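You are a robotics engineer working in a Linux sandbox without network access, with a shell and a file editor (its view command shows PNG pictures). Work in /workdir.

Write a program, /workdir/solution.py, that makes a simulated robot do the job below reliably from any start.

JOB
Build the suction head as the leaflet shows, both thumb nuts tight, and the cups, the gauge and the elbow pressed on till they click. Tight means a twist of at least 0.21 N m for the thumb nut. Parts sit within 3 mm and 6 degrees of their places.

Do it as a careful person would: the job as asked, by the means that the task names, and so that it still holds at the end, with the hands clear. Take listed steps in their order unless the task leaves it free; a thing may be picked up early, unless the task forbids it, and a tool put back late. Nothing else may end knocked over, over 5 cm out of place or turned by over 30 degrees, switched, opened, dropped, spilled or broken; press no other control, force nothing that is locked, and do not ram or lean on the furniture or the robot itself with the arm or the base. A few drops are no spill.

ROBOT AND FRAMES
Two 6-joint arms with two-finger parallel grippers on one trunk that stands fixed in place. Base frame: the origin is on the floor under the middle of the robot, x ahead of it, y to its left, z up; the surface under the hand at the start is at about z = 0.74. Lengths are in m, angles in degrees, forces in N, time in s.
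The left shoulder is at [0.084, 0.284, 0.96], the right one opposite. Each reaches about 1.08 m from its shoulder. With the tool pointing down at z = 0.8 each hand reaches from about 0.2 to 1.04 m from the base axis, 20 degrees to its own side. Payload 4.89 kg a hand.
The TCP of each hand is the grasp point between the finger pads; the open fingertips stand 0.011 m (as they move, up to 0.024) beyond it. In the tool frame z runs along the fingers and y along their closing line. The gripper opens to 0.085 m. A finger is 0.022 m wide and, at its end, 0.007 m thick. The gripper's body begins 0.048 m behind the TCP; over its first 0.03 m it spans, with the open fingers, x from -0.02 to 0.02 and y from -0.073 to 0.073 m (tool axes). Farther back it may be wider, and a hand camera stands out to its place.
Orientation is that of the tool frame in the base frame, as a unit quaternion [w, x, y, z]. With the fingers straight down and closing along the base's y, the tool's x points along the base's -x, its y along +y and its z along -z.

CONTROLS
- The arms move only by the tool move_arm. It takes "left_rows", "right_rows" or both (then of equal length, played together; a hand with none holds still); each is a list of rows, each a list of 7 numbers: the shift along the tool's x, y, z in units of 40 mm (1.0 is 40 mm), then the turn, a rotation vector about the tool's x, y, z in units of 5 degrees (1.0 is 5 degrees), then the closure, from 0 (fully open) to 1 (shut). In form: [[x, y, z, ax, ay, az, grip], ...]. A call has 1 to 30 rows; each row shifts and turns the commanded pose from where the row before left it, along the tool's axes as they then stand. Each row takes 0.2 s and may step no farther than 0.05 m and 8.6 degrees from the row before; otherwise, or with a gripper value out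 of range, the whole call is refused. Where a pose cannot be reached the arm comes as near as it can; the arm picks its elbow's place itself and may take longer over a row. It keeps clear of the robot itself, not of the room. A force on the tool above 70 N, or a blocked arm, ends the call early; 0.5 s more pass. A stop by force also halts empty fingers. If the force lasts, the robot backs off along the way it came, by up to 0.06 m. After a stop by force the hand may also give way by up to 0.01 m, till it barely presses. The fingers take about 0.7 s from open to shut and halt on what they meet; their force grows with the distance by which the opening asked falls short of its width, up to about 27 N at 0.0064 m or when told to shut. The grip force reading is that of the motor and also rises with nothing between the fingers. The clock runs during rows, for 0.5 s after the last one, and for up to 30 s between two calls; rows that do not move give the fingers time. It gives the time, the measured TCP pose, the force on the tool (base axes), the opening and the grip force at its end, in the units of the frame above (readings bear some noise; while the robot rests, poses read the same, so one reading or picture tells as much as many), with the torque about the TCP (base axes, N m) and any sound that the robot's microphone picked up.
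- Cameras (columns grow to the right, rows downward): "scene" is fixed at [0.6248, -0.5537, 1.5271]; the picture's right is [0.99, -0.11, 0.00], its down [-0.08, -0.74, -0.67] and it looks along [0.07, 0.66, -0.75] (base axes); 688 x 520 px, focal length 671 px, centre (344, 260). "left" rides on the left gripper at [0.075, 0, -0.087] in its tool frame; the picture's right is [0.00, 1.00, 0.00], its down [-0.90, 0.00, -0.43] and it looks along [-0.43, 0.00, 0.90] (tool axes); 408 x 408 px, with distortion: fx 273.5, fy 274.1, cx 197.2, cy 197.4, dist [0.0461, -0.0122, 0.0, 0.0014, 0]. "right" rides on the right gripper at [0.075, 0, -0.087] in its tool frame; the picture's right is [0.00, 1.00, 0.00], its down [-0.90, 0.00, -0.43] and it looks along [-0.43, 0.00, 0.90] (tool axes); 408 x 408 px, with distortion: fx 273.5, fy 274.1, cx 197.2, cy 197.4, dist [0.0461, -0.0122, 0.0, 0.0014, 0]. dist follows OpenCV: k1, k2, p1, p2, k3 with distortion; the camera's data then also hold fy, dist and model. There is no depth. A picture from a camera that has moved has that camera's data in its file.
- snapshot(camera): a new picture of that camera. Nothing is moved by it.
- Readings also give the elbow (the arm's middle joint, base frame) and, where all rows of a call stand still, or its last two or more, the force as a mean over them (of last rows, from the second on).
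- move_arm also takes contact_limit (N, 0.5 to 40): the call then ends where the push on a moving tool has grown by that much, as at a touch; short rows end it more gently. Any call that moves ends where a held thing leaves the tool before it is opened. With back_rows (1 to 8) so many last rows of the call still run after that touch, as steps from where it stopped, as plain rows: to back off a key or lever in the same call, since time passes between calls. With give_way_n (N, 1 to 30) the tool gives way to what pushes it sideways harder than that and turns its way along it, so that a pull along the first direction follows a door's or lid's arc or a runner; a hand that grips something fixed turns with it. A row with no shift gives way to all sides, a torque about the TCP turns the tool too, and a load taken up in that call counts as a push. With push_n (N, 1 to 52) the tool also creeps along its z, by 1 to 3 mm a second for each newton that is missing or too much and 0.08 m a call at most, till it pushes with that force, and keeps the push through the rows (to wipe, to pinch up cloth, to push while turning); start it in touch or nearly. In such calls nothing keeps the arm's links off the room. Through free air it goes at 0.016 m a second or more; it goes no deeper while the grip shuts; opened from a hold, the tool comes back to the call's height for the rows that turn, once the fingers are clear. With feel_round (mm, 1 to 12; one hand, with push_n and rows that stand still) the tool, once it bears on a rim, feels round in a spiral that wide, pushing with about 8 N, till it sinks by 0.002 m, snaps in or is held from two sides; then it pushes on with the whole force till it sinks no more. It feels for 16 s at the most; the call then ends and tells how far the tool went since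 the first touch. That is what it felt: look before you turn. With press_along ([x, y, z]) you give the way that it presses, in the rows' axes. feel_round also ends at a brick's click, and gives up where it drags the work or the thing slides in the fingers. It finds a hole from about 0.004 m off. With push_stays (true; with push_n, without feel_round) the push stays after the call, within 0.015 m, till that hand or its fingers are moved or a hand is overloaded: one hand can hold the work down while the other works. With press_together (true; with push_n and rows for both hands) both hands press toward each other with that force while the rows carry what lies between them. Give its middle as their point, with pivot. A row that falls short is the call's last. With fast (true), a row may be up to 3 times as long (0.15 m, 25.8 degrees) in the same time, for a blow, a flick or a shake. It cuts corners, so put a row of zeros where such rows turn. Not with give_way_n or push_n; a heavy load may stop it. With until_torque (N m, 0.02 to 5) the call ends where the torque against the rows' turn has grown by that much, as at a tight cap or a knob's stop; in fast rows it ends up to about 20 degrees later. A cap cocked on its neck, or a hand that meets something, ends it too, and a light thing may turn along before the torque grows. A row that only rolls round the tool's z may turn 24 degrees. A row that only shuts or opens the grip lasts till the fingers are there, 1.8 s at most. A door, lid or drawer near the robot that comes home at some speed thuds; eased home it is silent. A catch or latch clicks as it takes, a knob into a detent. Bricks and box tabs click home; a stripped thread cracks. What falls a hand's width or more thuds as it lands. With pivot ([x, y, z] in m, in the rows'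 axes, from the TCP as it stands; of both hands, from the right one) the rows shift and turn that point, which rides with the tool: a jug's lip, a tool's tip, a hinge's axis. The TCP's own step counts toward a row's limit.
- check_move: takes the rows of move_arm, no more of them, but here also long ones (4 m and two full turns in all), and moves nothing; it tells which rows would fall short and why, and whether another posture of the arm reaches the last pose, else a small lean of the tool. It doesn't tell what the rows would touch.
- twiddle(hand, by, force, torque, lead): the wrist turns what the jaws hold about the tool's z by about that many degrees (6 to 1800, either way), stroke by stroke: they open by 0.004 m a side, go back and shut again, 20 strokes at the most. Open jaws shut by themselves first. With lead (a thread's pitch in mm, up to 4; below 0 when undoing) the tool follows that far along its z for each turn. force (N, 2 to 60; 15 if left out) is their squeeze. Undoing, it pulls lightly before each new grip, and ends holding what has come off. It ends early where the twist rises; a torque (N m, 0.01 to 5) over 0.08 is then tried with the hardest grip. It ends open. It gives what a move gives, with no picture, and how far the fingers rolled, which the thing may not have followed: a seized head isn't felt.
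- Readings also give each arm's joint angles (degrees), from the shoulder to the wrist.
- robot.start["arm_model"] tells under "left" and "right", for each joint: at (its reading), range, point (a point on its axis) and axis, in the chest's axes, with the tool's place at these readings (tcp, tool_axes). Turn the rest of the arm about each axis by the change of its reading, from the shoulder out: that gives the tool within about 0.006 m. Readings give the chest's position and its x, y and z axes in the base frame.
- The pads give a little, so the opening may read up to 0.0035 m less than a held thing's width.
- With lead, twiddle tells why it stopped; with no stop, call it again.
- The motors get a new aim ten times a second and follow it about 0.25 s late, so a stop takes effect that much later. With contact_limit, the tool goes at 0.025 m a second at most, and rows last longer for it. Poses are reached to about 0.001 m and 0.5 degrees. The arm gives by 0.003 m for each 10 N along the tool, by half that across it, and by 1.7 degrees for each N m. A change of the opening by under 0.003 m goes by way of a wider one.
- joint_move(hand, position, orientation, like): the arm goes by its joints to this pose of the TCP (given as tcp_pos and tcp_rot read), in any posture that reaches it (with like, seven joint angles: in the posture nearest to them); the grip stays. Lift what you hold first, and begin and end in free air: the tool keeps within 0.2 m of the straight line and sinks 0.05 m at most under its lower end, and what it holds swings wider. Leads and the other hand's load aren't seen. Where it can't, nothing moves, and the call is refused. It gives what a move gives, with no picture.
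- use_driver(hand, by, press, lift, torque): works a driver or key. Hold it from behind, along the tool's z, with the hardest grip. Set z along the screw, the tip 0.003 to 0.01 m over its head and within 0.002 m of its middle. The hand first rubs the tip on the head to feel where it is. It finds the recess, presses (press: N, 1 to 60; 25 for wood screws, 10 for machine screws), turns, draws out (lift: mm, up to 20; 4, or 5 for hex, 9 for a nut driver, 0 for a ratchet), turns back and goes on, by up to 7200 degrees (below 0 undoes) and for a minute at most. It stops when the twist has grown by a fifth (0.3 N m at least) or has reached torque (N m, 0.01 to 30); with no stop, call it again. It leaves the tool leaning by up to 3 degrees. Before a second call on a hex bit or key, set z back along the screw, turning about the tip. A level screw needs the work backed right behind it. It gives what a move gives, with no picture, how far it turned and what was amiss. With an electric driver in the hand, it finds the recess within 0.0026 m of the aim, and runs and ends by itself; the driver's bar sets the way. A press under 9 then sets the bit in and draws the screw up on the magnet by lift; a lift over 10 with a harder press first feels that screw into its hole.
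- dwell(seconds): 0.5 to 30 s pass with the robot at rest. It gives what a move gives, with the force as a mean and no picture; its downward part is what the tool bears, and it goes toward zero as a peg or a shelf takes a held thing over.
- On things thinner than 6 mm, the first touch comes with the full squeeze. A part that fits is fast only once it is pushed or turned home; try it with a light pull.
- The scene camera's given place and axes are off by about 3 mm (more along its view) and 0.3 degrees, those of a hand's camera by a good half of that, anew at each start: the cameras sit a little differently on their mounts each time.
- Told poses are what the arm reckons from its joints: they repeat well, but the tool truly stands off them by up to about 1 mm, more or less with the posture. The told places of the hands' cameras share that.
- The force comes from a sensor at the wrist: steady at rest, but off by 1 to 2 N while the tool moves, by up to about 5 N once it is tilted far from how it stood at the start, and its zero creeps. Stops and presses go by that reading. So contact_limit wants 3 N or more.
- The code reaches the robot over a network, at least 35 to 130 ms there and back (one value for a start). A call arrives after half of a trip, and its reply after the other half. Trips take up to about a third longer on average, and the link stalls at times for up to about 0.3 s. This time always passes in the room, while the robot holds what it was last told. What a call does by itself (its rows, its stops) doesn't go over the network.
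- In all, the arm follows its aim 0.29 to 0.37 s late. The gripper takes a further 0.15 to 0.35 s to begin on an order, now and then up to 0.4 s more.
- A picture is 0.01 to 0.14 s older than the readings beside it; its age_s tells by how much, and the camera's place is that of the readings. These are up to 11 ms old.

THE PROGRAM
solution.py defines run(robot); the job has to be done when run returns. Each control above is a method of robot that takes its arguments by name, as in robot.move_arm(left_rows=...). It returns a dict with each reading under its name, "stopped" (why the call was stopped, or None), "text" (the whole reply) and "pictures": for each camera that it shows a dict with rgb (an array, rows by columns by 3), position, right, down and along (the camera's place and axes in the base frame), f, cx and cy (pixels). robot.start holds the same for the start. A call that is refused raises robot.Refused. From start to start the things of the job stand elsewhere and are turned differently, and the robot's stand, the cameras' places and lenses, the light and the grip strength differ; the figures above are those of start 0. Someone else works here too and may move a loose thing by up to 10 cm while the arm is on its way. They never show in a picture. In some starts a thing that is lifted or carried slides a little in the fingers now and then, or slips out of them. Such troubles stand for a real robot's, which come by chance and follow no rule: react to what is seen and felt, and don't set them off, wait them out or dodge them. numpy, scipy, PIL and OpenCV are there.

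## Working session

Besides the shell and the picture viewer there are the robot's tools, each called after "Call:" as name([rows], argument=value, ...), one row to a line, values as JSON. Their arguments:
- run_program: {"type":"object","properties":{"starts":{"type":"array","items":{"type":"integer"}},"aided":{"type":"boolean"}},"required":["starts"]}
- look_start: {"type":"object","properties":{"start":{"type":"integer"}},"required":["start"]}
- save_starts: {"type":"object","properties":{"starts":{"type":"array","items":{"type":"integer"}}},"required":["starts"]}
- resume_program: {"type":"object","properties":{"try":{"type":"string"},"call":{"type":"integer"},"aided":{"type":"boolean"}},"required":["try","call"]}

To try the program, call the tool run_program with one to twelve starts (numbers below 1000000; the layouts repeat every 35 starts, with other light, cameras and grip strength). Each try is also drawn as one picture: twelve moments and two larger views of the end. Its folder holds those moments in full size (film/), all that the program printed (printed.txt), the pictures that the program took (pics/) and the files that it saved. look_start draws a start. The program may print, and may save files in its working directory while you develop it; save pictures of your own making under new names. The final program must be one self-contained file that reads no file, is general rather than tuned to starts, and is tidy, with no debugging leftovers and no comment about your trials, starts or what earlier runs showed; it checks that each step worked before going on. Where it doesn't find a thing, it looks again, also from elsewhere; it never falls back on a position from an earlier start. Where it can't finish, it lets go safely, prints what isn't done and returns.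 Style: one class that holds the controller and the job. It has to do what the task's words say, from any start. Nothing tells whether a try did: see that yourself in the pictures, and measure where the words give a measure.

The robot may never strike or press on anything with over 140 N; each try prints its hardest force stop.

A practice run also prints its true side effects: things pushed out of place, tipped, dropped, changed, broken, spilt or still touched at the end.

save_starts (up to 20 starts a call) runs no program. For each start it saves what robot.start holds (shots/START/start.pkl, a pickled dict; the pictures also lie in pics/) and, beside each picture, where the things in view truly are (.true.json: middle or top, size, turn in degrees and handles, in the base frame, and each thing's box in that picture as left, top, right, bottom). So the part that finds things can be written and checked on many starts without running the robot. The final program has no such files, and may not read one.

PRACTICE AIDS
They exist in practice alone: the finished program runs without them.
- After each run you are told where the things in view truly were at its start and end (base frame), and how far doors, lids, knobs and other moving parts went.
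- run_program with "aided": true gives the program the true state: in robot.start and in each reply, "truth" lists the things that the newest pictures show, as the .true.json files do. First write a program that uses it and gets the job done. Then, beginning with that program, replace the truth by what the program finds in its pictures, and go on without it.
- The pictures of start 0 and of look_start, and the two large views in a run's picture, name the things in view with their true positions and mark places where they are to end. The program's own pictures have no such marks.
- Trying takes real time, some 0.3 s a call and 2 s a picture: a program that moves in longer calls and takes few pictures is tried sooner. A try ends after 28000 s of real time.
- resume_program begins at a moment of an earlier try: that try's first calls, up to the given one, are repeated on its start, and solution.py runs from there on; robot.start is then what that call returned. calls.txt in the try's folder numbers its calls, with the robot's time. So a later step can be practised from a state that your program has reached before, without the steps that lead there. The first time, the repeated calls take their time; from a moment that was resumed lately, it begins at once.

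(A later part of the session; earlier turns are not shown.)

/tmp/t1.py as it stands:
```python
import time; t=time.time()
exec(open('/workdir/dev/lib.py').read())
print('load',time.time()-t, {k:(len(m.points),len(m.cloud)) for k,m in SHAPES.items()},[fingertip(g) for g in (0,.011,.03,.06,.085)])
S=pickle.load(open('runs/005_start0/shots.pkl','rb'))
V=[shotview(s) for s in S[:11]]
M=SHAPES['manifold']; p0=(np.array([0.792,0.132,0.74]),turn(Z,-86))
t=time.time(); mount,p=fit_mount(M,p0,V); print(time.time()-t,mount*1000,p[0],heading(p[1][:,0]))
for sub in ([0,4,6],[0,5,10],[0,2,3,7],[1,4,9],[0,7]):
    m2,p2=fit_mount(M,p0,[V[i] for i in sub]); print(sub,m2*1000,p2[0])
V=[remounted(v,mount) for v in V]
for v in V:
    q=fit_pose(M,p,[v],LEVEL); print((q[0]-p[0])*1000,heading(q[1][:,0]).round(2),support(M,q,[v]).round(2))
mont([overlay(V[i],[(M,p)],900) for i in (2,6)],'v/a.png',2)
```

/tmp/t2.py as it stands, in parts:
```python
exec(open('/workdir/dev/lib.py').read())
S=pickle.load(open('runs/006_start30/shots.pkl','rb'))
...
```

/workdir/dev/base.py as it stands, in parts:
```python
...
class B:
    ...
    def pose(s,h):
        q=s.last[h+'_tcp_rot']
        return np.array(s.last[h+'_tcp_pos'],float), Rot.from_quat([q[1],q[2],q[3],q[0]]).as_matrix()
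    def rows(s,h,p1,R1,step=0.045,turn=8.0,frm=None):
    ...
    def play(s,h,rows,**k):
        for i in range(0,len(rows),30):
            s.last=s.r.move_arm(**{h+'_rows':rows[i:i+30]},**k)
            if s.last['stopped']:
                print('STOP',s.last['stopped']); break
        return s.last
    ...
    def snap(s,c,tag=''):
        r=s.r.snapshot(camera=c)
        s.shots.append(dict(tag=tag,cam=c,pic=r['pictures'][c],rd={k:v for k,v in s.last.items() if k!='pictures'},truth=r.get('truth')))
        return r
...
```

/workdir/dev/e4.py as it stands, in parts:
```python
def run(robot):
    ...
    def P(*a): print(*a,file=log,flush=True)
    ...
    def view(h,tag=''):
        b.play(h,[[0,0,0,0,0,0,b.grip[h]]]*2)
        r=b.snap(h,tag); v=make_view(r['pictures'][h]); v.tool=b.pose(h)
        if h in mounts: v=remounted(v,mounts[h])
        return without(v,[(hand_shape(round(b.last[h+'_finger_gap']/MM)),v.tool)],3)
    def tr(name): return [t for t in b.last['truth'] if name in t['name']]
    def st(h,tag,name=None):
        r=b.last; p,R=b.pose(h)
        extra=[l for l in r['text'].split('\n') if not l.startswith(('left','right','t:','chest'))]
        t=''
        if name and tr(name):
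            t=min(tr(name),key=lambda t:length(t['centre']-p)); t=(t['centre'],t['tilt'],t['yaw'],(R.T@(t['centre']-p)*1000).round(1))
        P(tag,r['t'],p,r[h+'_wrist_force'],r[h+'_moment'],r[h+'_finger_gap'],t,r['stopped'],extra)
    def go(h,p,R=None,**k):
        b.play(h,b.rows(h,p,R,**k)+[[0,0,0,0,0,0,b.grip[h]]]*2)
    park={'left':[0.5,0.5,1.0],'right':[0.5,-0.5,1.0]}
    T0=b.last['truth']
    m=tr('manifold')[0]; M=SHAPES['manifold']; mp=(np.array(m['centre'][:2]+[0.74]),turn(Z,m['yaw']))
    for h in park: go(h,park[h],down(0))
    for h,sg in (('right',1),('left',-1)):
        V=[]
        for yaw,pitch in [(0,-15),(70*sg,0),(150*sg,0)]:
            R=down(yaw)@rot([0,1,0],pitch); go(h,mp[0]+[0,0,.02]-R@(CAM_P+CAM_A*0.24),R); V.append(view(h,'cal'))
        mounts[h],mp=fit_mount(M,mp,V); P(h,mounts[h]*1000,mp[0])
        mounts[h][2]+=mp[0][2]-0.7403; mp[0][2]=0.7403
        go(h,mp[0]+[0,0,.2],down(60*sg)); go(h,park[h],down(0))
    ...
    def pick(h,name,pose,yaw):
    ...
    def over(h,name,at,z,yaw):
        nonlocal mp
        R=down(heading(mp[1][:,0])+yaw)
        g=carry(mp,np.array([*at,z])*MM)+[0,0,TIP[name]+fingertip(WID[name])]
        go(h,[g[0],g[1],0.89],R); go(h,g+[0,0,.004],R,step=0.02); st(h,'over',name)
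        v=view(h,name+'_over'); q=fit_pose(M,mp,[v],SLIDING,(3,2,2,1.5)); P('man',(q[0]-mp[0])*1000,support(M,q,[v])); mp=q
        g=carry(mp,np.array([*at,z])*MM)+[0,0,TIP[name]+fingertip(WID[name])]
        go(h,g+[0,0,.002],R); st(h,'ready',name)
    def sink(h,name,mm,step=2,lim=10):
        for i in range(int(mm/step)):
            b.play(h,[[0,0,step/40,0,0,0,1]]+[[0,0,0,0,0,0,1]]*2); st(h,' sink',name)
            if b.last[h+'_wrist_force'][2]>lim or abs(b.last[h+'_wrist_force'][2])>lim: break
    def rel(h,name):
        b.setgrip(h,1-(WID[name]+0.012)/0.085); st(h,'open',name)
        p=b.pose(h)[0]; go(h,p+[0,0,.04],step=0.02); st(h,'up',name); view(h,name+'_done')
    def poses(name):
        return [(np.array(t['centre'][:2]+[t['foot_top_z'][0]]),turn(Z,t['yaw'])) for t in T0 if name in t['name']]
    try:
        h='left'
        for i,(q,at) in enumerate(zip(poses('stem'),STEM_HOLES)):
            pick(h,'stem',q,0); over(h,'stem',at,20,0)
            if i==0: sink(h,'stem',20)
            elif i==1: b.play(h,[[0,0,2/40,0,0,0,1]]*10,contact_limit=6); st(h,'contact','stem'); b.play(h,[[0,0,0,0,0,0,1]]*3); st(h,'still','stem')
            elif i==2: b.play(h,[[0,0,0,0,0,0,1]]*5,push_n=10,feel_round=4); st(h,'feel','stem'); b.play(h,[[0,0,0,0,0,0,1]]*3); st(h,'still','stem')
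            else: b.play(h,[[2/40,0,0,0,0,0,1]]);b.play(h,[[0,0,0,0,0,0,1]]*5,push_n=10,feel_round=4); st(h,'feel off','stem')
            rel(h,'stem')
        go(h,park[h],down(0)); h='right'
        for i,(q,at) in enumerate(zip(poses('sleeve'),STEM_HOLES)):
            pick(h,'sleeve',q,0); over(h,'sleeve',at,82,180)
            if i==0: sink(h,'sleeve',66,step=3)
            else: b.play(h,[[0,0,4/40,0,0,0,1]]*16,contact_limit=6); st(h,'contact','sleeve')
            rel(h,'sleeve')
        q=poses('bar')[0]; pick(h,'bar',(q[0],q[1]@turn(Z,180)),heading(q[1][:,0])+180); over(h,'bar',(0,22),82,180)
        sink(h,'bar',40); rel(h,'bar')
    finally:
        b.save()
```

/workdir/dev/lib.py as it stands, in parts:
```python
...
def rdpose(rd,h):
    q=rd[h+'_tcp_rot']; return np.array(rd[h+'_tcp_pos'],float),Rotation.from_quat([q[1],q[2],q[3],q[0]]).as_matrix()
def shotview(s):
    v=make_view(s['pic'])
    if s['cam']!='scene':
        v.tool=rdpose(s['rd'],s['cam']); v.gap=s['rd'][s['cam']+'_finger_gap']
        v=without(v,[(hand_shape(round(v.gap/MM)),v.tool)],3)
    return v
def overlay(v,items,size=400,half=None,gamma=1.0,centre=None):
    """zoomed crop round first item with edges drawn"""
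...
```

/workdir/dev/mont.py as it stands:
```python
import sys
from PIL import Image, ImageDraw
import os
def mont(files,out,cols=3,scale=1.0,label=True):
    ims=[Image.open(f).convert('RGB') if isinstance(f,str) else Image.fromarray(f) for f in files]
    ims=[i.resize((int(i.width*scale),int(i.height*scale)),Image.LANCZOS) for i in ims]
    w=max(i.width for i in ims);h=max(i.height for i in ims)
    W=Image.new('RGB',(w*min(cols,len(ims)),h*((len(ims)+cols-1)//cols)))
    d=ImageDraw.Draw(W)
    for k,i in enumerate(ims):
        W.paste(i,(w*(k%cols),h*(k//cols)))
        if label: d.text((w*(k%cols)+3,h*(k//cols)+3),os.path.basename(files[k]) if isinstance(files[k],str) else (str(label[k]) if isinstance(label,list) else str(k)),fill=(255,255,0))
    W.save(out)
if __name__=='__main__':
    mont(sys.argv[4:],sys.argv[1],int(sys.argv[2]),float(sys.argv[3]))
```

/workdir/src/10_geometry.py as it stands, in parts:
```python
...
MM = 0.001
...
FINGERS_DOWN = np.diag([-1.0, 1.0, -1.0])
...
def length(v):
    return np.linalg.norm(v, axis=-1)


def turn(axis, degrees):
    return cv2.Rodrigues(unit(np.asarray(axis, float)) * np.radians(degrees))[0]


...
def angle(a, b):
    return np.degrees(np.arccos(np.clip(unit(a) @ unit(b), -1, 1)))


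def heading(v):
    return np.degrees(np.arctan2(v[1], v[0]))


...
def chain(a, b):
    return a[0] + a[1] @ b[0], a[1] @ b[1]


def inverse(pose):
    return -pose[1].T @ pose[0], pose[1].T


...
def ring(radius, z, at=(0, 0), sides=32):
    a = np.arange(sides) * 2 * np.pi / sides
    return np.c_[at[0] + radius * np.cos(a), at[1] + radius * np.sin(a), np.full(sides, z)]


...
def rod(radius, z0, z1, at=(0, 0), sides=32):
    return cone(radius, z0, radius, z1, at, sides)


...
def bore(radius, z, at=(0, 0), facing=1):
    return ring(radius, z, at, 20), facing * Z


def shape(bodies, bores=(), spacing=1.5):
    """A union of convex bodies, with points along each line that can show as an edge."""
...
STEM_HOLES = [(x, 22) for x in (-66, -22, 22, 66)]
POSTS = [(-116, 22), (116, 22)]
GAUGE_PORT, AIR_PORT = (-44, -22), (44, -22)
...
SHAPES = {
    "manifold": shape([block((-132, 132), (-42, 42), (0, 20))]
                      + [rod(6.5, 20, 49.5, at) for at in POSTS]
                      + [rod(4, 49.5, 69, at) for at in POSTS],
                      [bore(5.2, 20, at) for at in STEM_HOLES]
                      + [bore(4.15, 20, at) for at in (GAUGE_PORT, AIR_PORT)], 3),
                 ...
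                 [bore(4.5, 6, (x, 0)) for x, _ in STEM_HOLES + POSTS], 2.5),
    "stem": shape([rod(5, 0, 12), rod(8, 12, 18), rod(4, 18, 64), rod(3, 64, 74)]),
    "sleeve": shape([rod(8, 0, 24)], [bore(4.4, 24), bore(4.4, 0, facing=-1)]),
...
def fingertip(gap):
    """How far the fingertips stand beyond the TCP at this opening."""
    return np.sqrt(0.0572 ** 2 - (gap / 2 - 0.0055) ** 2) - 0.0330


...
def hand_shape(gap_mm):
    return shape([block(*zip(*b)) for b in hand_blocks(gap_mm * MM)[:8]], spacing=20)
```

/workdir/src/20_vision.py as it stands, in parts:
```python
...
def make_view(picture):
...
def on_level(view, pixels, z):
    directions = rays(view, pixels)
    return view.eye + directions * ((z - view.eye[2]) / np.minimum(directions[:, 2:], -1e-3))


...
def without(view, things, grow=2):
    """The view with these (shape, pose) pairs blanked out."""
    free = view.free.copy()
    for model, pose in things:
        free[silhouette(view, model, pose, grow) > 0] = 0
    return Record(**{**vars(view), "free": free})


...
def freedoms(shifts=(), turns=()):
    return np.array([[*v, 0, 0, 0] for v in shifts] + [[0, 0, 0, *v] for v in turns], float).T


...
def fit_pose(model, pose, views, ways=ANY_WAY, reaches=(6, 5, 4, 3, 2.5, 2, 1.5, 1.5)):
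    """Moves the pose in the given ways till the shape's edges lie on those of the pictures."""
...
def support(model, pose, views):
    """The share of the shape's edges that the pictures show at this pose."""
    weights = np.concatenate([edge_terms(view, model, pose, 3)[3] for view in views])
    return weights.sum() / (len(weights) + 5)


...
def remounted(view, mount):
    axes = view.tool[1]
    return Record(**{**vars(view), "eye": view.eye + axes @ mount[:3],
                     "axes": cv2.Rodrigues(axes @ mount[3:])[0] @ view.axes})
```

View /workdir/v/a.png

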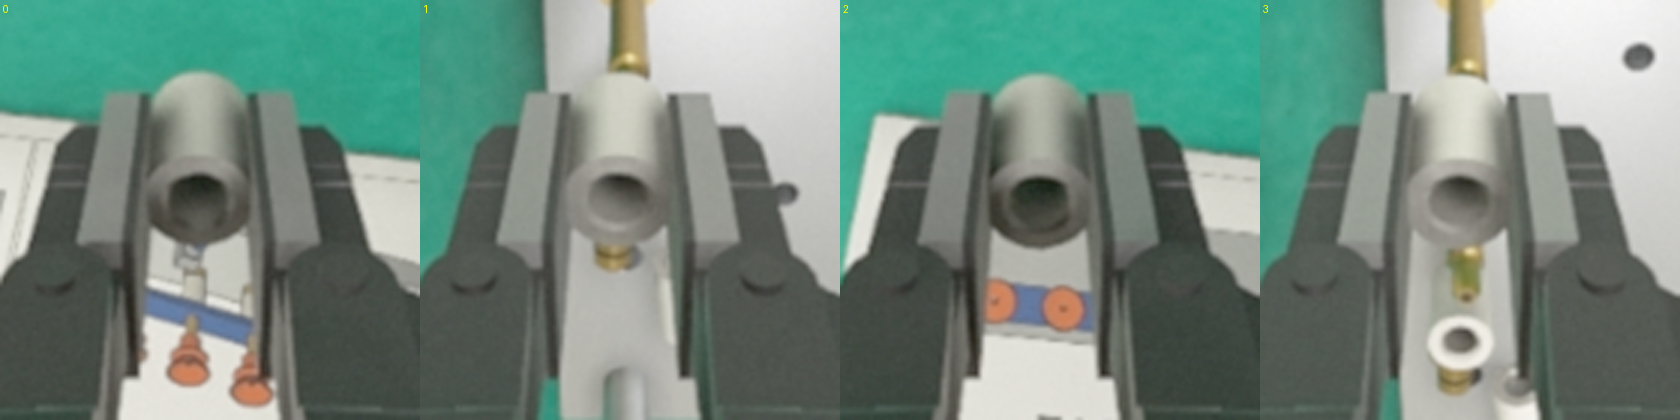

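```bash
cd /workdir
python3 - <<'EOF'
import re
s=open('dev/lib.py').read()
s=s.replace("        v=without(v,[(hand_shape(round(v.gap/MM)),v.tool)],3)","        v.eye,v.axes=chain(v.tool,NOM)\n        v=without(v,[(hand_shape(round(v.gap/MM)),v.tool)],3)")
s=s.replace("def shotview(s):","NOM=(np.array([0.075,0,-0.0873]),np.array([[0,1,0],[-0.9024,0,-0.4309],[-0.4309,0,0.9024]]).T)\ndef shotview(s):")
open('dev/lib.py','w').write(s)
s=open('src/10_geometry.py').read()
s=s.replace('''shape([rod(5, 0, 12), rod(8, 12, 18), rod(4, 18, 64), rod(3, 64, 74)])''','''shape([np.r_[ring(4, 0), rod(5, 1, 12)], rod(8, 12, 18), rod(4, 18, 63),
                   np.r_[rod(3, 63, 73), ring(2, 74)]], [bore(1.3, 74)])''')
open('src/10_geometry.py','w').write(s)
EOF
python3 /tmp/t1.py | tail -17; python3 /tmp/t2.py | cut -c1-110; python3 - <<'EOF'
exec(open('/workdir/dev/lib.py').read())
A=[]
for s in range(35):
    d=pickle.load(open(f'shots/{s}/start.pkl','rb'))
    for h in ('left','right'):
        v=make_view(d['pictures'][h]); t=rdpose(d,h); r=chain(inverse(t),(v.eye,v.axes))
        A.append([*r[0]*1000,*r[1][:,2],v.lens[0,0],v.lens[0,2],v.lens[1,2],v.dist[0],v.rgb.shape[0],t[0][0],abs(t[0][1]),t[0][2],angle(t[1][:,2],-Z),heading(-t[1][:,0]),*d['chest position'],*np.abs(d['arm_model'][h]['point'][0])])
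A=np.array(A); print(A.min(0)); print(A.max(0))
EOF
```

```text
0.2513399124145508 [ 0.0729  1.0769  1.4548 -0.0475  0.5863  0.053 ] [0.7927 0.1323 0.7405] -86.16784899189477
[0, 4, 6] [ 0.0365  1.1116 -0.053  -0.1616  0.899  -0.409 ] [0.7927 0.1322 0.7421]
[0, 5, 10] [ 0.2732  0.8776 -0.0846 -0.9286  0.1717 -0.3535] [0.7929 0.1322 0.742 ]
[0, 2, 3, 7] [-0.0429  0.8532  1.4584 -0.7124  0.5884 -0.1325] [0.7928 0.1323 0.7406]
[1, 4, 9] [ 0.4398  0.9969 -0.0132 -0.3679 -0.6055 -0.4671] [0.7926 0.1324 0.7422]
[0, 7] [ 0.1715  1.0992  0.0031 -0.5151 -0.5183 -0.2925] [0.793  0.1322 0.7421]
[ 0.1202 -0.3343  0.06  ] -86.27 0.73
[0.1695 0.1127 0.1232] -86.09 0.66
[-0.2715 -0.0401  0.1964] -86.16 0.77
[-0.0733  0.1654 -0.053 ] -86.21 0.74
[-0.1509 -0.0737  0.0616] -86.14 0.78
[ 0.1752 -0.2689 -0.0859] -86.24 0.69
[-0.0985 -0.13    0.0343] -86.08 0.71
[ 0.1143  0.0401 -0.0393] -86.2 0.78
[-0.2004  0.2884  0.1826] -86.15 0.71
[-0.0524 -0.0435 -0.0565] -86.26 0.66
[0.1689 0.0976 0.2389] -86.21 0.75
[-1.1016  1.0829  0.1166 -0.2706  2.749  -0.4202] [0.7269 0.0149 0.7397]
[-1.9052 -0.3158  0.8878  1.3628  0.9093 -0.0477] [0.7258 0.0136 0.741 ]
7 stem_shut [ 0.3 -0.  69.2] [0. 0. 0.] 0.56 [-0.3  0.1 70.6] [-0.5  0.2 -0. ] 0.62
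8 stem_lift [ 0.4 -0.2 69.2] [0. 0. 0.] 0.63 [-0.3 -0.1 70.9] [-0.2  0.5 -0. ] 0.65
9 stem_over [ 0.6 -0.3 69.2] [0. 0. 0.] 0.63 [-0.6 -0.1 71.6] [-0.2  0.6 -0. ] 0.67
12 stem_shut [ 0.3 -0.3 69.2] [0. 0. 0.] 0.58 [ 0.5 -0.5 68.3] [ 0.4 -0.4  0. ] 0.58
13 stem_lift [ 0.5 -0.3 69.2] [0. 0. 0.] 0.63 [-0.3 -0.3 70.9] [ 0.   0.5 -0. ] 0.65
14 stem_over [ 0.5 -0.3 69.2] [0. 0. 0.] 0.68 [-0.  -0.2 70.7] [-0.2  0.7 -0. ] 0.69
17 stem_shut [ 0.5 -0.4 69.2] [0. 0. 0.] 0.58 [-0.2 -0.4 71.2] [ 0.   0.8 -0. ] 0.58
18 stem_lift [ 0.6 -0.4 69.2] [0. 0. 0.] 0.64 [-0.2 -0.3 71.3] [-0.1  0.8 -0. ] 0.65
19 stem_over [ 0.6 -0.3 69.2] [0. 0. 0.] 0.65 [-0.4 -0.2 71.6] [-0.1  0.8 -0. ] 0.67
22 stem_shut [ 0.7 -0.1 69.2] [0. 0. 0.] 0.56 [-0.1 -0.2 71.8] [ 0.1  1.1 -0. ] 0.57
23 stem_lift [ 0.9 -0.3 69.2] [0. 0. 0.] 0.63 [-0.2 -0.2 72. ] [-0.1  1.1 -0. ] 0.64
24 stem_over [ 0.9 -0.3 69.2] [0. 0. 0.] 0.7 [ 0.5 -0.2 70. ] [-0.1  0.2 -0. ] 0.72
27 sleeve_shut [ 1.1  0.6 32.1] [0. 0. 0.] 0.54 [ 1.2  0.3 31.5] [ 1.  -1.5 -0. ] 0.58
28 sleeve_lift [ 1.2  0.6 32.1] [0. 0. 0.] 0.59 [ 0.6  0.4 32.8] [ 0.3 -0.6 -0. ] 0.63
29 sleeve_over [ 1.3  0.3 32.1] [0. 0. 0.] 0.4 [ 0.9  0.2 31.9] [ 0.7 -1.8 -0. ] 0.44
32 sleeve_shut [ 1.5  0.5 32.1] [0. 0. 0.] 0.57 [ 1.   0.2 32.4] [ 1.1 -0.9 -0. ] 0.66
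33 sleeve_lift [ 1.5  0.4 32.1] [0. 0. 0.] 0.59 [ 0.9  0.2 32.8] [ 1.2 -0.4  0. ] 0.66
34 sleeve_over [ 1.5  0.6 32.1] [0. 0. 0.] 0.56 [ 0.9  0.2 32.6] [ 1.2 -0.8  0. ] 0.61
37 sleeve_shut [ 0.6  0.5 32.1] [0. 0. 0.] 0.61 [ 0.5  0.4 31.9] [ 0.2 -0.9 -0. ] 0.65
38 sleeve_lift [ 0.7  0.4 32.1] [0. 0. 0.] 0.62 [ 0.5  0.3 32. ] [ 0.3 -1.1 -0. ] 0.65
39 sleeve_over [ 0.6  0.3 32.1] [0. 0. 0.] 0.49 [ 0.7  0.2 31.5] [ 0.9 -1.6 -0. ] 0.53
42 sleeve_shut [ 0.1  0.5 32.1] [0. 0. 0.] 0.57 [-0.   0.3 32. ] [ 0.6 -1.  -0. ] 0.62
43 sleeve_lift [ 0.2  0.6 32.1] [0. 0. 0.] 0.61 [ 0.1  0.4 31.9] [ 0.6 -1.4 -0. ] 0.64
44 sleeve_over [ 0.1  0.4 32.1] [0. 0. 0.] 0.52 [ 0.1  0.2 31.7] [ 1.  -1.6  0. ] 0.55
47 bar_shut [ 0.1  0.6 20.8] [0. 0. 0.] 0.66 [ 0.3  0.6 20.3] [-0.6 -0.3  0. ] 0.71
48 bar_lift [ 0.4  0.6 20.8] [0. 0. 0.] 0.68 [ 0.4  0.7 20.5] [-1.2 -0.6  0. ] 0.71
49 bar_over [ 0.3  0.5 20.8] [0. 0. 0.] 0.68 [ 0.5  0.6 20.5] [-0.5 -0.5  0. ] 0.71
[ 73.3251  -1.6    -87.8023  -0.4319  -0.0025   0.9019 273.5    197.2    197.4      0.0461 408.       0.4967   0.0474   0.986    0.      -0.459   -0.0002
  -0.0002   0.9598   0.06     0.42     0.    ]
[ 76.7      1.6    -87.1     -0.4275   0.002    0.904  273.5    197.2    197.4      0.0461 408.       0.7145   0.4787   1.0942   0.4132   0.2293   0.0001
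   0.0001   0.9602   0.06     0.42     0.    ]
```

```bash
cd /workdir && python3 - <<'EOF'
exec(open('/workdir/dev/lib.py').read())
d=pickle.load(open('shots/30/start.pkl','rb')); v=make_view(d['pictures']['scene']); g=on_level(v,[[237,312]],0.78)[0]; print(g)
s=open('dev/e4.py').read()
a=s.index("    m=tr('manifold')"); b_=s.index("    WID=")
s=s[:a]+'''    M=SHAPES['manifold']; mp=(np.array([0.726,0.014,0.7403]),turn(Z,-80))
    mounts['right']=np.array([-1.1016,1.0829,0.1166,-0.2706,2.749,-0.4202])*MM
    mounts['left']=np.array([-1.9052,-0.3158,0.8878,1.3628,0.9093,-0.0477])*MM
    b.grip['right']=0.55; b.grip['left']=0.7
'''+s[b_:]
s=s.replace("v.tool=b.pose(h)\n","v.tool=b.pose(h); v.eye,v.axes=chain(v.tool,(np.array([0.075,0,-0.0873]),np.array([[0,1,0],[-0.9024,0,-0.4309],[-0.4309,0,0.9024]]).T))\n")
s=s.replace("""        go(h,g+[0,0,.002],R); st(h,'ready',name)
""","""        q0=chain(v.tool,(np.array([0,0,TIP[name]+fingertip(WID[name])]),FINGERS_DOWN))
        q=fit_pose(SHAPES[name],q0,[v],freedoms([X,Y])); P('inhand',R.T@(q[0]-q0[0])*1000,support(SHAPES[name],q,[v]))
        g=g-(q[0]-q0[0])+[0,0,.002]
        for i in range(4):
            b.play(h,b.rows(h,g,R)); e=b.pose(h)[0]-g; P('trim',e*1000)
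            if length(e[:2])<.00025: break
        st(h,'ready',name)
""")
a=s.index("        h='left'\n"); b_=s.index("    finally:")
s=s[:a]+'''        h='right'
        still=[[0,0,0,0,0,0,1]]
        def tw(**k):
            b.last=robot.twiddle(hand=h,**k); st(h,'twiddle %s'%k,'nut')
        q=poses('nut'); 
        pick(h,'nut',q[0],0); over(h,'nut',POSTS[1],69,90); sink(h,'nut',10,step=1.5,lim=6)
        tw(by=360,lead=1.25); view(h,'tw'); tw(by=720,lead=1.25); view(h,'tw')
        for i in range(3):
            tw(by=1080,lead=1.25,torque=0.3); view(h,'tw')
            if b.last['stopped']: break
        rel(h,'nut')
        pick(h,'nut',q[1],0); over(h,'nut',POSTS[0],69,190)
        b.play(h,[[0,0,1.5/40,0,0,0,1]]*8,contact_limit=4); st(h,'contact','nut')
        for i in range(4):
            b.play(h,[[0,0,0,0,0,3,1]]*4,push_n=5); st(h,'turn','nut')
        b.play(h,[[0,0,-1/40,0,0,0,1]]*2+still*2); st(h,'pull','nut'); b.play(h,[[0,0,2/40,0,0,0,1]])
        rel(h,'nut')
        q=poses('cup')
        pick(h,'cup',q[3],0); over(h,'cup',STEM_HOLES[3],82,90); sink(h,'cup',30,lim=35); rel(h,'cup')
        pick(h,'cup',q[0],0); over(h,'cup',STEM_HOLES[2],82,90)
        b.play(h,[[0,0,1.5/40,0,0,0,1]]*12,contact_limit=4); st(h,'contact','cup')
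        b.play(h,still*5,push_n=25); st(h,'push','cup'); rel(h,'cup')
        pick(h,'gauge',(np.array([%.4f,%.4f,0.74]),EYE),30); over(h,'gauge',GAUGE_PORT,20,90); sink(h,'gauge',34,lim=40); rel(h,'gauge')
        b.snap('scene')
'''.replace('%.4f,%.4f','%.4f,%.4f'%(g[0],g[1]))+s[b_:]
open('dev/e5.py','w').write(s)
EOF
cat src/10_geometry.py src/20_vision.py dev/base.py dev/e5.py > solution.py; tail -2 runs/006_start30/calls.txt
```

```text
[0.5697 0.0333 0.78  ]
266 375.8 s move_arm
267 375.9 s snapshot
```

Call:
resume_program(try="006_start30", call=267, aided=true)

```text
start 30: the program ran to its end; ended at 759 s after 177 calls; force stops 0; side effects: none; picture: runs/007_start30/film.png
truly, at the start (base frame, m): vacuum manifold middle [0.726, 0.014, 0.774], turned -80.0 degrees; brass stem middle [0.626, 0.268, 0.783], turned -84.0 degrees; nylon sleeve middle [0.727, -0.434, 0.752], turned -20.0 degrees; brass stem middle [0.632, 0.208, 0.783], turned -84.0 degrees; nylon sleeve middle [0.632, -0.439, 0.752], turned -155.0 degrees; brass stem middle [0.685, 0.274, 0.783], turned -84.0 degrees; nylon sleeve middle [0.892, -0.075, 0.752], turned -150.0 degrees; brass stem middle [0.692, 0.214, 0.783], turned -84.0 degrees; nylon sleeve middle [0.875, -0.216, 0.752], turned -139.0 degrees; clamp bar middle [0.835, 0.0, 0.757], turned -90.0 degrees; suction cup middle [0.577, -0.036, 0.752], turned -10.0 degrees; suction cup middle [0.548, -0.123, 0.752], turned 5.0 degrees; suction cup middle [0.604, -0.138, 0.752], turned -140.0 degrees; suction cup middle [0.703, -0.165, 0.752], turned 53.0 degrees; thumb nut middle [0.784, -0.431, 0.747], turned -54.0 degrees; thumb nut middle [0.854, -0.342, 0.747], turned 11.0 degrees
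truly, at the end (base frame, m): vacuum manifold middle [0.725, 0.013, 0.774], turned -81.0 degrees; brass stem middle [0.744, 0.039, 0.766], turned -173.0 degrees; nylon sleeve middle [0.814, 0.118, 0.748], turned 16.0 degrees; brass stem middle [0.82, 0.019, 0.746], turned 4.0 degrees; nylon sleeve middle [0.747, 0.03, 0.781], turned -66.0 degrees; brass stem middle [0.751, -0.005, 0.784], turned -156.0 degrees; nylon sleeve middle [0.751, -0.005, 0.778], turned -49.0 degrees; brass stem middle [0.758, -0.048, 0.784], turned -160.0 degrees; nylon sleeve middle [0.758, -0.049, 0.778], turned -39.0 degrees; clamp bar middle [0.747, 0.016, 0.795], turned -80.0 degrees; suction cup middle [0.751, -0.005, 0.824], turned -1.0 degrees; suction cup middle [0.548, -0.123, 0.752], turned 5.0 degrees; suction cup middle [0.604, -0.138, 0.752], turned -140.0 degrees; suction cup middle [0.758, -0.048, 0.824], turned 61.0 degrees; vacuum gauge middle [0.707, 0.057, 0.772], turned -2.0 degrees; air elbow middle [0.752, 0.395, 0.747], turned 10.0 degrees
STOP stopped in row 8 (right hand): the force on the tool changed by as much as was asked; the commanded pose now lies on the row's line, as far along as the tool got
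STOP stopped in row 7 (right hand): the force on the tool changed by as much as was asked; the commanded pose now lies on the row's line, as far along as the tool got
```

```bash
cd /workdir; sed -e 's/array//g; s/None \[\]//; s/  */ /g; s/; the commanded pose now.*got//' runs/007_start30/log.txt | cut -c1-330 | grep -v -E "^(lift|fit|man|shut|over)" | awk '{ if ($1=="sink") {sub(/\[[^]]*\] 0\.0[0-9]* \(/,"("); } print}'
```

```text
inhand [0.3682 0.6211 0. ] 0.5845953276047927
trim [0.3896 0.3609 0.1622]
trim [0.2896 0.2609 0.0622]
trim [-0.6104 -0.4391 -0.0378]
trim [ 0.3896 0.2609 -0.1378]
ready 399.8 [ 0.7684 -0.0969 0.8393] [0.0, -0.5, -0.2] [0.06, 0.0, 0.0] 0.028 ([0.767, -0.097, 0.819], 1, -44.0, ([ 1.4, 0. , 20.3])) 
 sink 401.0 [ 0.7684 -0.0973 0.8373] [0.3, 0.1, 0.0] ([0.767, -0.097, 0.817], 1, -44.0, ([ 1.3, 0.4, 20.3])) 
 sink 402.3 [ 0.7683 -0.0969 0.8364] [-0.5, -0.8, -0.1] ([0.767, -0.097, 0.816], 1, -44.0, ([ 1.3, 0. , 20.4])) 
 sink 403.5 [ 0.7684 -0.0972 0.8344] [-0.4, -0.3, -0.8] ([0.767, -0.097, 0.814], 1, -44.0, ([ 1.3, 0.3, 20.4])) 
 sink 404.8 [ 0.7684 -0.0971 0.8332] [-0.1, -0.6, -0.2] ([0.767, -0.097, 0.813], 1, -44.0, ([ 1.3, 0.2, 20.2])) 
 sink 406.0 [ 0.7682 -0.0968 0.8313] [-1.3, 0.1, 0.2] ([0.767, -0.097, 0.811], 0, -43.0, ([ 1.2, -0.1, 20.3])) 
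 sink 407.2 [ 0.7682 -0.0968 0.8313] [-0.7, -0.2, 2.0] ([0.767, -0.097, 0.811], 0, -43.0, ([ 1.2, -0.1, 20.3])) 
twiddle {'by': 360, 'lead': 1.25} 436.9 [ 0.7669 -0.0971 0.8302] [-0.3, -0.3, -0.5] [0.02, -0.05, 0.0] 0.0416 ([0.767, -0.097, 0.81], 0, -43.0, ([-0.3, -0.1, 20.2])) None ['fingers rolled: 360.0', 'strokes: 4']
twiddle {'by': 720, 'lead': 1.25} 490.7 [ 0.7667 -0.0972 0.8281] [0.2, -0.8, -0.7] [0.09, 0.03, 0.0] 0.0416 ([0.766, -0.097, 0.807], 0, -41.0, ([ 0.3, -0.1, 21.1])) None ['fingers rolled: 720.0', 'strokes: 6']
twiddle {'by': 1080, 'lead': 1.25, 'torque': 0.3} 566.6 [ 0.7662 -0.0966 0.8243] [-0.1, -1.2, -0.2] [0.15, -0.02, -0.03] 0.0412 ([0.766, -0.097, 0.804], 0, 11.0, ([-0.7, -0.2, 20.3])) the twist at the wrist rose to the torque asked for ['fingers rolled: 997.0', 'strokes: 8', 'stopped: the twist at the wrist rose to the torque as
twiddle {'by': 1080, 'lead': 1.25, 'torque': 0.3} 579.9 [ 0.7661 -0.0965 0.8244] [-0.4, -0.2, 0.4] [0.0, -0.06, -0.03] 0.0412 ([0.766, -0.097, 0.804], 0, 10.0, ([-0.8, -0.1, 20.4])) the twist at the wrist rose to the torque asked for ['fingers rolled: 1.0', 'strokes: 2', 'stopped: the twist at the wrist rose to the torque asked 
twiddle {'by': 1080, 'lead': 1.25, 'torque': 0.3} 593.8 [ 0.7659 -0.0965 0.8247] [-0.4, -0.5, -1.0] [0.04, -0.05, -0.02] 0.0412 ([0.765, -0.097, 0.804], 0, 8.0, ([-0.5, -0.9, 20.7])) the twist at the wrist rose to the torque asked for ['fingers rolled: 0.0', 'strokes: 2', 'stopped: the twist at the wrist rose to the torque asked
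open 597.0 [ 0.7659 -0.0965 0.8248] [-0.8, -0.5, -0.6] [0.06, -0.11, -0.01] 0.0392 ([0.765, -0.097, 0.804], 0, 8.0, ([-0.5, -0.9, 20.8])) 
up 598.6 [ 0.7657 -0.0966 0.8645] [0.4, 0.0, 0.0] [-0.02, 0.05, -0.04] 0.0392 ([0.765, -0.097, 0.804], 0, 8.0, ([-1.2, -0.3, 60.5])) 
inhand [-0.9349 0.5048 0. ] 0.5235507253821637
trim [-0.2492 -0.5532 -0.2378]
trim [0.4508 0.0468 0.5622]
trim [-0.2492 0.8468 -0.2378]
trim [-0.2492 -0.3532 -0.4378]
ready 624.2 [0.7279 0.1313 0.839 ] [-0.4, 0.4, 0.1] [-0.08, -0.05, -0.01] 0.0272 ([0.727, 0.13, 0.82], 1, 124.0, ([ 0.9, 1.3, 19. ])) 
contact 626.4 [0.7277 0.1319 0.8302] [-2.8, 1.7, 0.1] [0.06, -0.12, 0.02] 0.0272 ([0.727, 0.131, 0.811], 0, 125.0, ([ 0.6, 1. , 19.2])) stopped in row 8 (right hand): the force on the tool changed by as much as was asked"]
turn 627.9 [0.7283 0.1318 0.8299] [0.8, 3.5, 5.1] [-0.13, 0.15, 0.03] 0.0272 ([0.727, 0.131, 0.811], 0, 64.0, ([ 1.5, 0.4, 18.9])) 
turn 629.4 [0.7285 0.1313 0.8297] [-1.7, -0.7, 5.4] [-0.06, 0.02, 0.0] 0.0272 ([0.727, 0.131, 0.811], 0, 4.0, ([ 1.3, -0.7, 18.7])) 
turn 630.8 [0.7282 0.1311 0.8297] [-3.5, -2.6, 3.8] [0.14, -0.18, 0.02] 0.0272 ([0.727, 0.131, 0.81], 0, -56.0, ([ 0.2, -1.2, 19.7])) 
turn 632.3 [0.7277 0.1312 0.8294] [-2.5, -0.3, 5.4] [-0.12, 0.0, 0.01] 0.0272 ([0.727, 0.131, 0.81], 0, -115.0, ([-0.7, -0.3, 19.4])) 
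pull 633.7 [0.7277 0.1312 0.8294] [-0.5, -0.3, 2.4] [0.02, 0.0, -0.02] 0.0272 ([0.727, 0.131, 0.81], 0, -115.0, ([-0.7, -0.3, 19.4])) 
open 636.2 [0.7277 0.1312 0.8295] [0.1, -0.1, -0.6] [0.01, 0.02, -0.01] 0.0392 ([0.727, 0.131, 0.81], 0, -115.0, ([-0.7, -0.3, 19.5])) 
up 637.9 [0.7279 0.1313 0.8666] [0.1, 0.1, -1.0] [-0.02, 0.03, -0.04] 0.0392 ([0.727, 0.131, 0.81], 0, -115.0, ([-1. , -0.2, 56.6])) 
inhand [-0.618 0.4353 0. ] 0.5488201813984079
trim [ 0.3838 -0.5266 0.2622]
trim [-0.1162 0.2734 0.0622]
trim [ 0.4838 -0.5266 0.0622]
trim [-0.5162 0.3734 -0.1378]
ready 663.0 [ 0.7568 -0.0472 0.8568] [-0.2, 0.2, 0.5] [-0.04, -0.04, 0.0] 0.0272 ([0.757, -0.047, 0.836], 1, 62.0, ([-0.2, 0.3, 20.8])) 
 sink 664.3 [ 0.7569 -0.0473 0.855 ] [-0.6, -0.3, -0.5] ([0.757, -0.047, 0.834], 1, 62.0, ([-0.1, 0.4, 21. ])) 
 sink 665.5 [ 0.7569 -0.0471 0.8528] [-0.2, -0.1, 0.3] ([0.757, -0.047, 0.832], 1, 62.0, ([-0.1, 0.2, 20.8])) 
 sink 666.8 [ 0.757 -0.0473 0.8508] [0.2, -0.6, 0.0] ([0.757, -0.048, 0.83], 1, 62.0, ([ 0.1, -0.6, 20.8])) 
 sink 668.0 [ 0.7568 -0.0473 0.8486] [0.7, 0.2, -0.5] ([0.757, -0.048, 0.828], 1, 62.0, ([-0.1, -0.6, 20.6])) 
 sink 669.2 [ 0.7568 -0.0474 0.8469] [0.2, -0.3, -0.6] ([0.757, -0.048, 0.826], 1, 62.0, ([-0.1, -0.5, 20.9])) 
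 sink 670.5 [ 0.757 -0.0475 0.8455] [0.2, -0.7, 2.5] ([0.757, -0.048, 0.825], 1, 62.0, ([ 0.1, -0.4, 20.5])) 
 sink 671.7 [ 0.7571 -0.0474 0.8448] [-0.1, -1.4, 4.9] ([0.757, -0.048, 0.824], 1, 62.0, ([ 0.2, -0.4, 20.8])) None ['heard: snap']
 sink 673.0 [ 0.7573 -0.0474 0.8448] [-0.7, -1.2, 8.0] ([0.757, -0.048, 0.824], 1, 62.0, ([ 0.4, -0.4, 20.8])) 
 sink 674.2 [ 0.7576 -0.0474 0.8448] [-1.3, -1.7, 11.8] ([0.758, -0.048, 0.824], 1, 62.0, ([-0.2, -0.6, 20.8])) 
 sink 675.4 [ 0.7575 -0.0475 0.8447] [-1.3, -1.0, 15.0] ([0.758, -0.048, 0.824], 1, 62.0, ([-0.2, -0.5, 20.7])) 
 sink 676.7 [ 0.758 -0.0471 0.8447] [-0.6, -2.9, 18.9] ([0.758, -0.047, 0.824], 1, 62.0, ([ 0.1, 0.2, 20.7])) 
 sink 677.9 [ 0.7582 -0.0472 0.8447] [-1.4, -2.0, 22.7] ([0.758, -0.048, 0.824], 1, 62.0, ([ 0.5, -0.7, 20.7])) 
 sink 679.1 [ 0.7585 -0.047 0.8447] [-1.2, -3.7, 26.8] ([0.759, -0.047, 0.824], 1, 62.0, ([-0.3, 0. , 20.7])) 
 sink 680.4 [ 0.7588 -0.0471 0.8447] [-1.5, -3.7, 30.0] ([0.759, -0.047, 0.824], 1, 62.0, ([ 0.1, 0.2, 20.7])) 
 sink 681.6 [ 0.759 -0.0471 0.8447] [-2.5, -3.8, 33.1] ([0.759, -0.047, 0.824], 1, 62.0, ([ 0.3, 0.2, 20.7])) 
open 683.7 [ 0.7593 -0.0471 0.8449] [0.0, 0.0, -0.5] [0.0, 0.01, 0.0] 0.0388 ([0.758, -0.048, 0.824], 0, 61.0, ([ 1.7, -0.6, 20.9])) 
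up 685.3 [ 0.7569 -0.0474 0.8666] [0.2, -0.3, -0.6] [0.03, 0.01, -0.02] 0.0388 ([0.758, -0.048, 0.824], 0, 61.0, ([-0.7, -0.5, 42.6])) 
inhand [-0.0915 0.483 0. ] 0.585523328790567
trim [ 0.1028 -0.7484 0.2622]
trim [-0.0972 0.6516 -1.1378]
trim [-0.1972 -0.6484 0.9622]
trim [0.0028 0.5516 0.2622]
ready 708.1 [ 0.7509 -0.0035 0.8572] [-0.6, 0.0, -0.1] [-0.01, -0.09, 0.0] 0.0272 ([0.751, -0.003, 0.836], 0, 0.0, ([-0.2, 0.4, 21.2])) 
contact 710.0 [ 0.7511 -0.0039 0.8519] [0.3, -1.2, -0.6] [0.12, 0.03, -0.02] 0.0272 ([0.751, -0.004, 0.831], 0, 0.0, ([ 0.1, -0.1, 20.9])) stopped in row 7 (right hand): the force on the tool changed by as much as was asked"]
push 711.7 [ 0.7521 -0.0039 0.8449] [-2.7, -3.8, 25.9] [-0.14, 0.0, 0.0] 0.0272 ([0.752, -0.004, 0.824], 1, -1.0, ([ 0.3, -0. , 20.9])) None ['heard: snap']
open 713.9 [ 0.7518 -0.004 0.8451] [0.4, 0.1, 0.0] [-0.02, 0.05, -0.01] 0.0396 ([0.751, -0.005, 0.824], 0, -1.0, ([ 1.1, -0.8, 21.1])) 
up 715.5 [ 0.7509 -0.0037 0.8713] [-0.1, -0.1, -0.5] [0.01, -0.01, -0.02] 0.0396 ([0.751, -0.005, 0.824], 0, -1.0, ([-0.1, -1.3, 47.3])) 
inhand [-0.2256 -1.0311 0. ] 0.35786101101761386
trim [ 0.0083 0.0531 -0.5316]
ready 736.5 [0.6963 0.0553 0.8061] [-0.7, -0.3, -0.3] [0.04, -0.1, 0.0] 0.0404 
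 sink 737.7 [0.6964 0.0555 0.8047] [-0.5, -0.2, -0.9] [0.02, -0.08, 0.01] 0.0404 
 sink 738.9 [0.6965 0.0555 0.8045] [-1.2, -0.4, 3.9] [-0.02, -0.04, 0.0] 0.0404 
 sink 740.2 [0.6966 0.0556 0.8044] [-2.2, -1.2, 8.5] [-0.05, 0.03, 0.01] 0.0404 
 sink 741.4 [0.6967 0.0557 0.8044] [-3.1, -1.7, 12.0] [-0.08, 0.05, 0.01] 0.0404 
 sink 742.7 [0.6968 0.0558 0.8044] [-4.0, -2.2, 15.7] [-0.1, 0.09, 0.01] 0.0404 
 sink 743.9 [0.6967 0.0558 0.8043] [-3.2, -1.9, 18.4] [0.01, 0.06, 0.01] 0.0404 
 sink 745.1 [0.6968 0.0561 0.8039] [-3.4, -1.1, 21.0] [0.13, 0.07, 0.01] 0.04 
 sink 746.4 [0.6971 0.0563 0.8037] [-4.8, -0.4, 23.7] [0.11, 0.06, 0.0] 0.0396 
 sink 747.6 [0.6974 0.0568 0.8035] [-5.0, -0.8, 27.4] [0.11, 0.12, 0.01] 0.0396 
 sink 748.9 [0.6975 0.0568 0.8034] [-4.5, -0.9, 31.8] [0.2, 0.11, 0.01] 0.0392 
 sink 750.1 [0.6979 0.057 0.8031] [-4.5, -0.9, 34.3] [0.18, 0.14, 0.01] 0.0392 
 sink 751.3 [0.6979 0.057 0.803 ] [-3.7, -0.2, 35.4] [0.16, 0.13, 0.0] 0.0392 
 sink 752.6 [0.6987 0.0574 0.8021] [-4.0, -1.3, 39.1] [0.27, 0.03, 0.0] 0.0392 
 sink 753.8 [0.6989 0.0575 0.8013] [-2.3, -0.3, 41.0] [-0.11, 0.01, -0.01] 0.0392 
open 755.9 [0.6993 0.0576 0.8018] [-0.5, -0.7, 0.0] [0.12, -0.06, -0.01] 0.0516 
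up 757.5 [0.6969 0.0552 0.8178] [-0.4, -0.5, -0.8] [0.06, -0.04, -0.01] 0.0516 
```

```bash
cd /workdir
cat > /tmp/t4.py <<'EOF'
exec(open('/workdir/dev/lib.py').read())
S=pickle.load(open('runs/007_start30/shots.pkl','rb'))
mount=np.array([-1.1016,1.0829,0.1166,-0.2706,2.749,-0.4202])*MM
WID=dict(nut=.027,cup=.027,gauge=.04); TIP=dict(nut=.0045,cup=.009,gauge=.022)
ims=[];tags=[]
for i,s in enumerate(S):
    n,_,k=s['tag'].partition('_')
    if k in('pre','lift','over') and s['tag'] not in tags:
        v=remounted(shotview(s),mount)
        q0=chain(v.tool,(np.array([0,0,TIP[n]+fingertip(WID[n])+(0.045 if k=='pre' else 0)]),FINGERS_DOWN))
        q=fit_pose(SHAPES[n],q0,[v],freedoms([X,Y]))
        ims.append(overlay(v,[(SHAPES[n],q)],380,gamma=0.6)); tags.append(s['tag'])
ims.append(cv2.resize(S[-2]['pic']['rgb'],(380,380))); tags.append('end')
mont(ims,'v/a.png',5,1,tags)
EOF
python3 /tmp/t4.py
```

```text
(no output)
```

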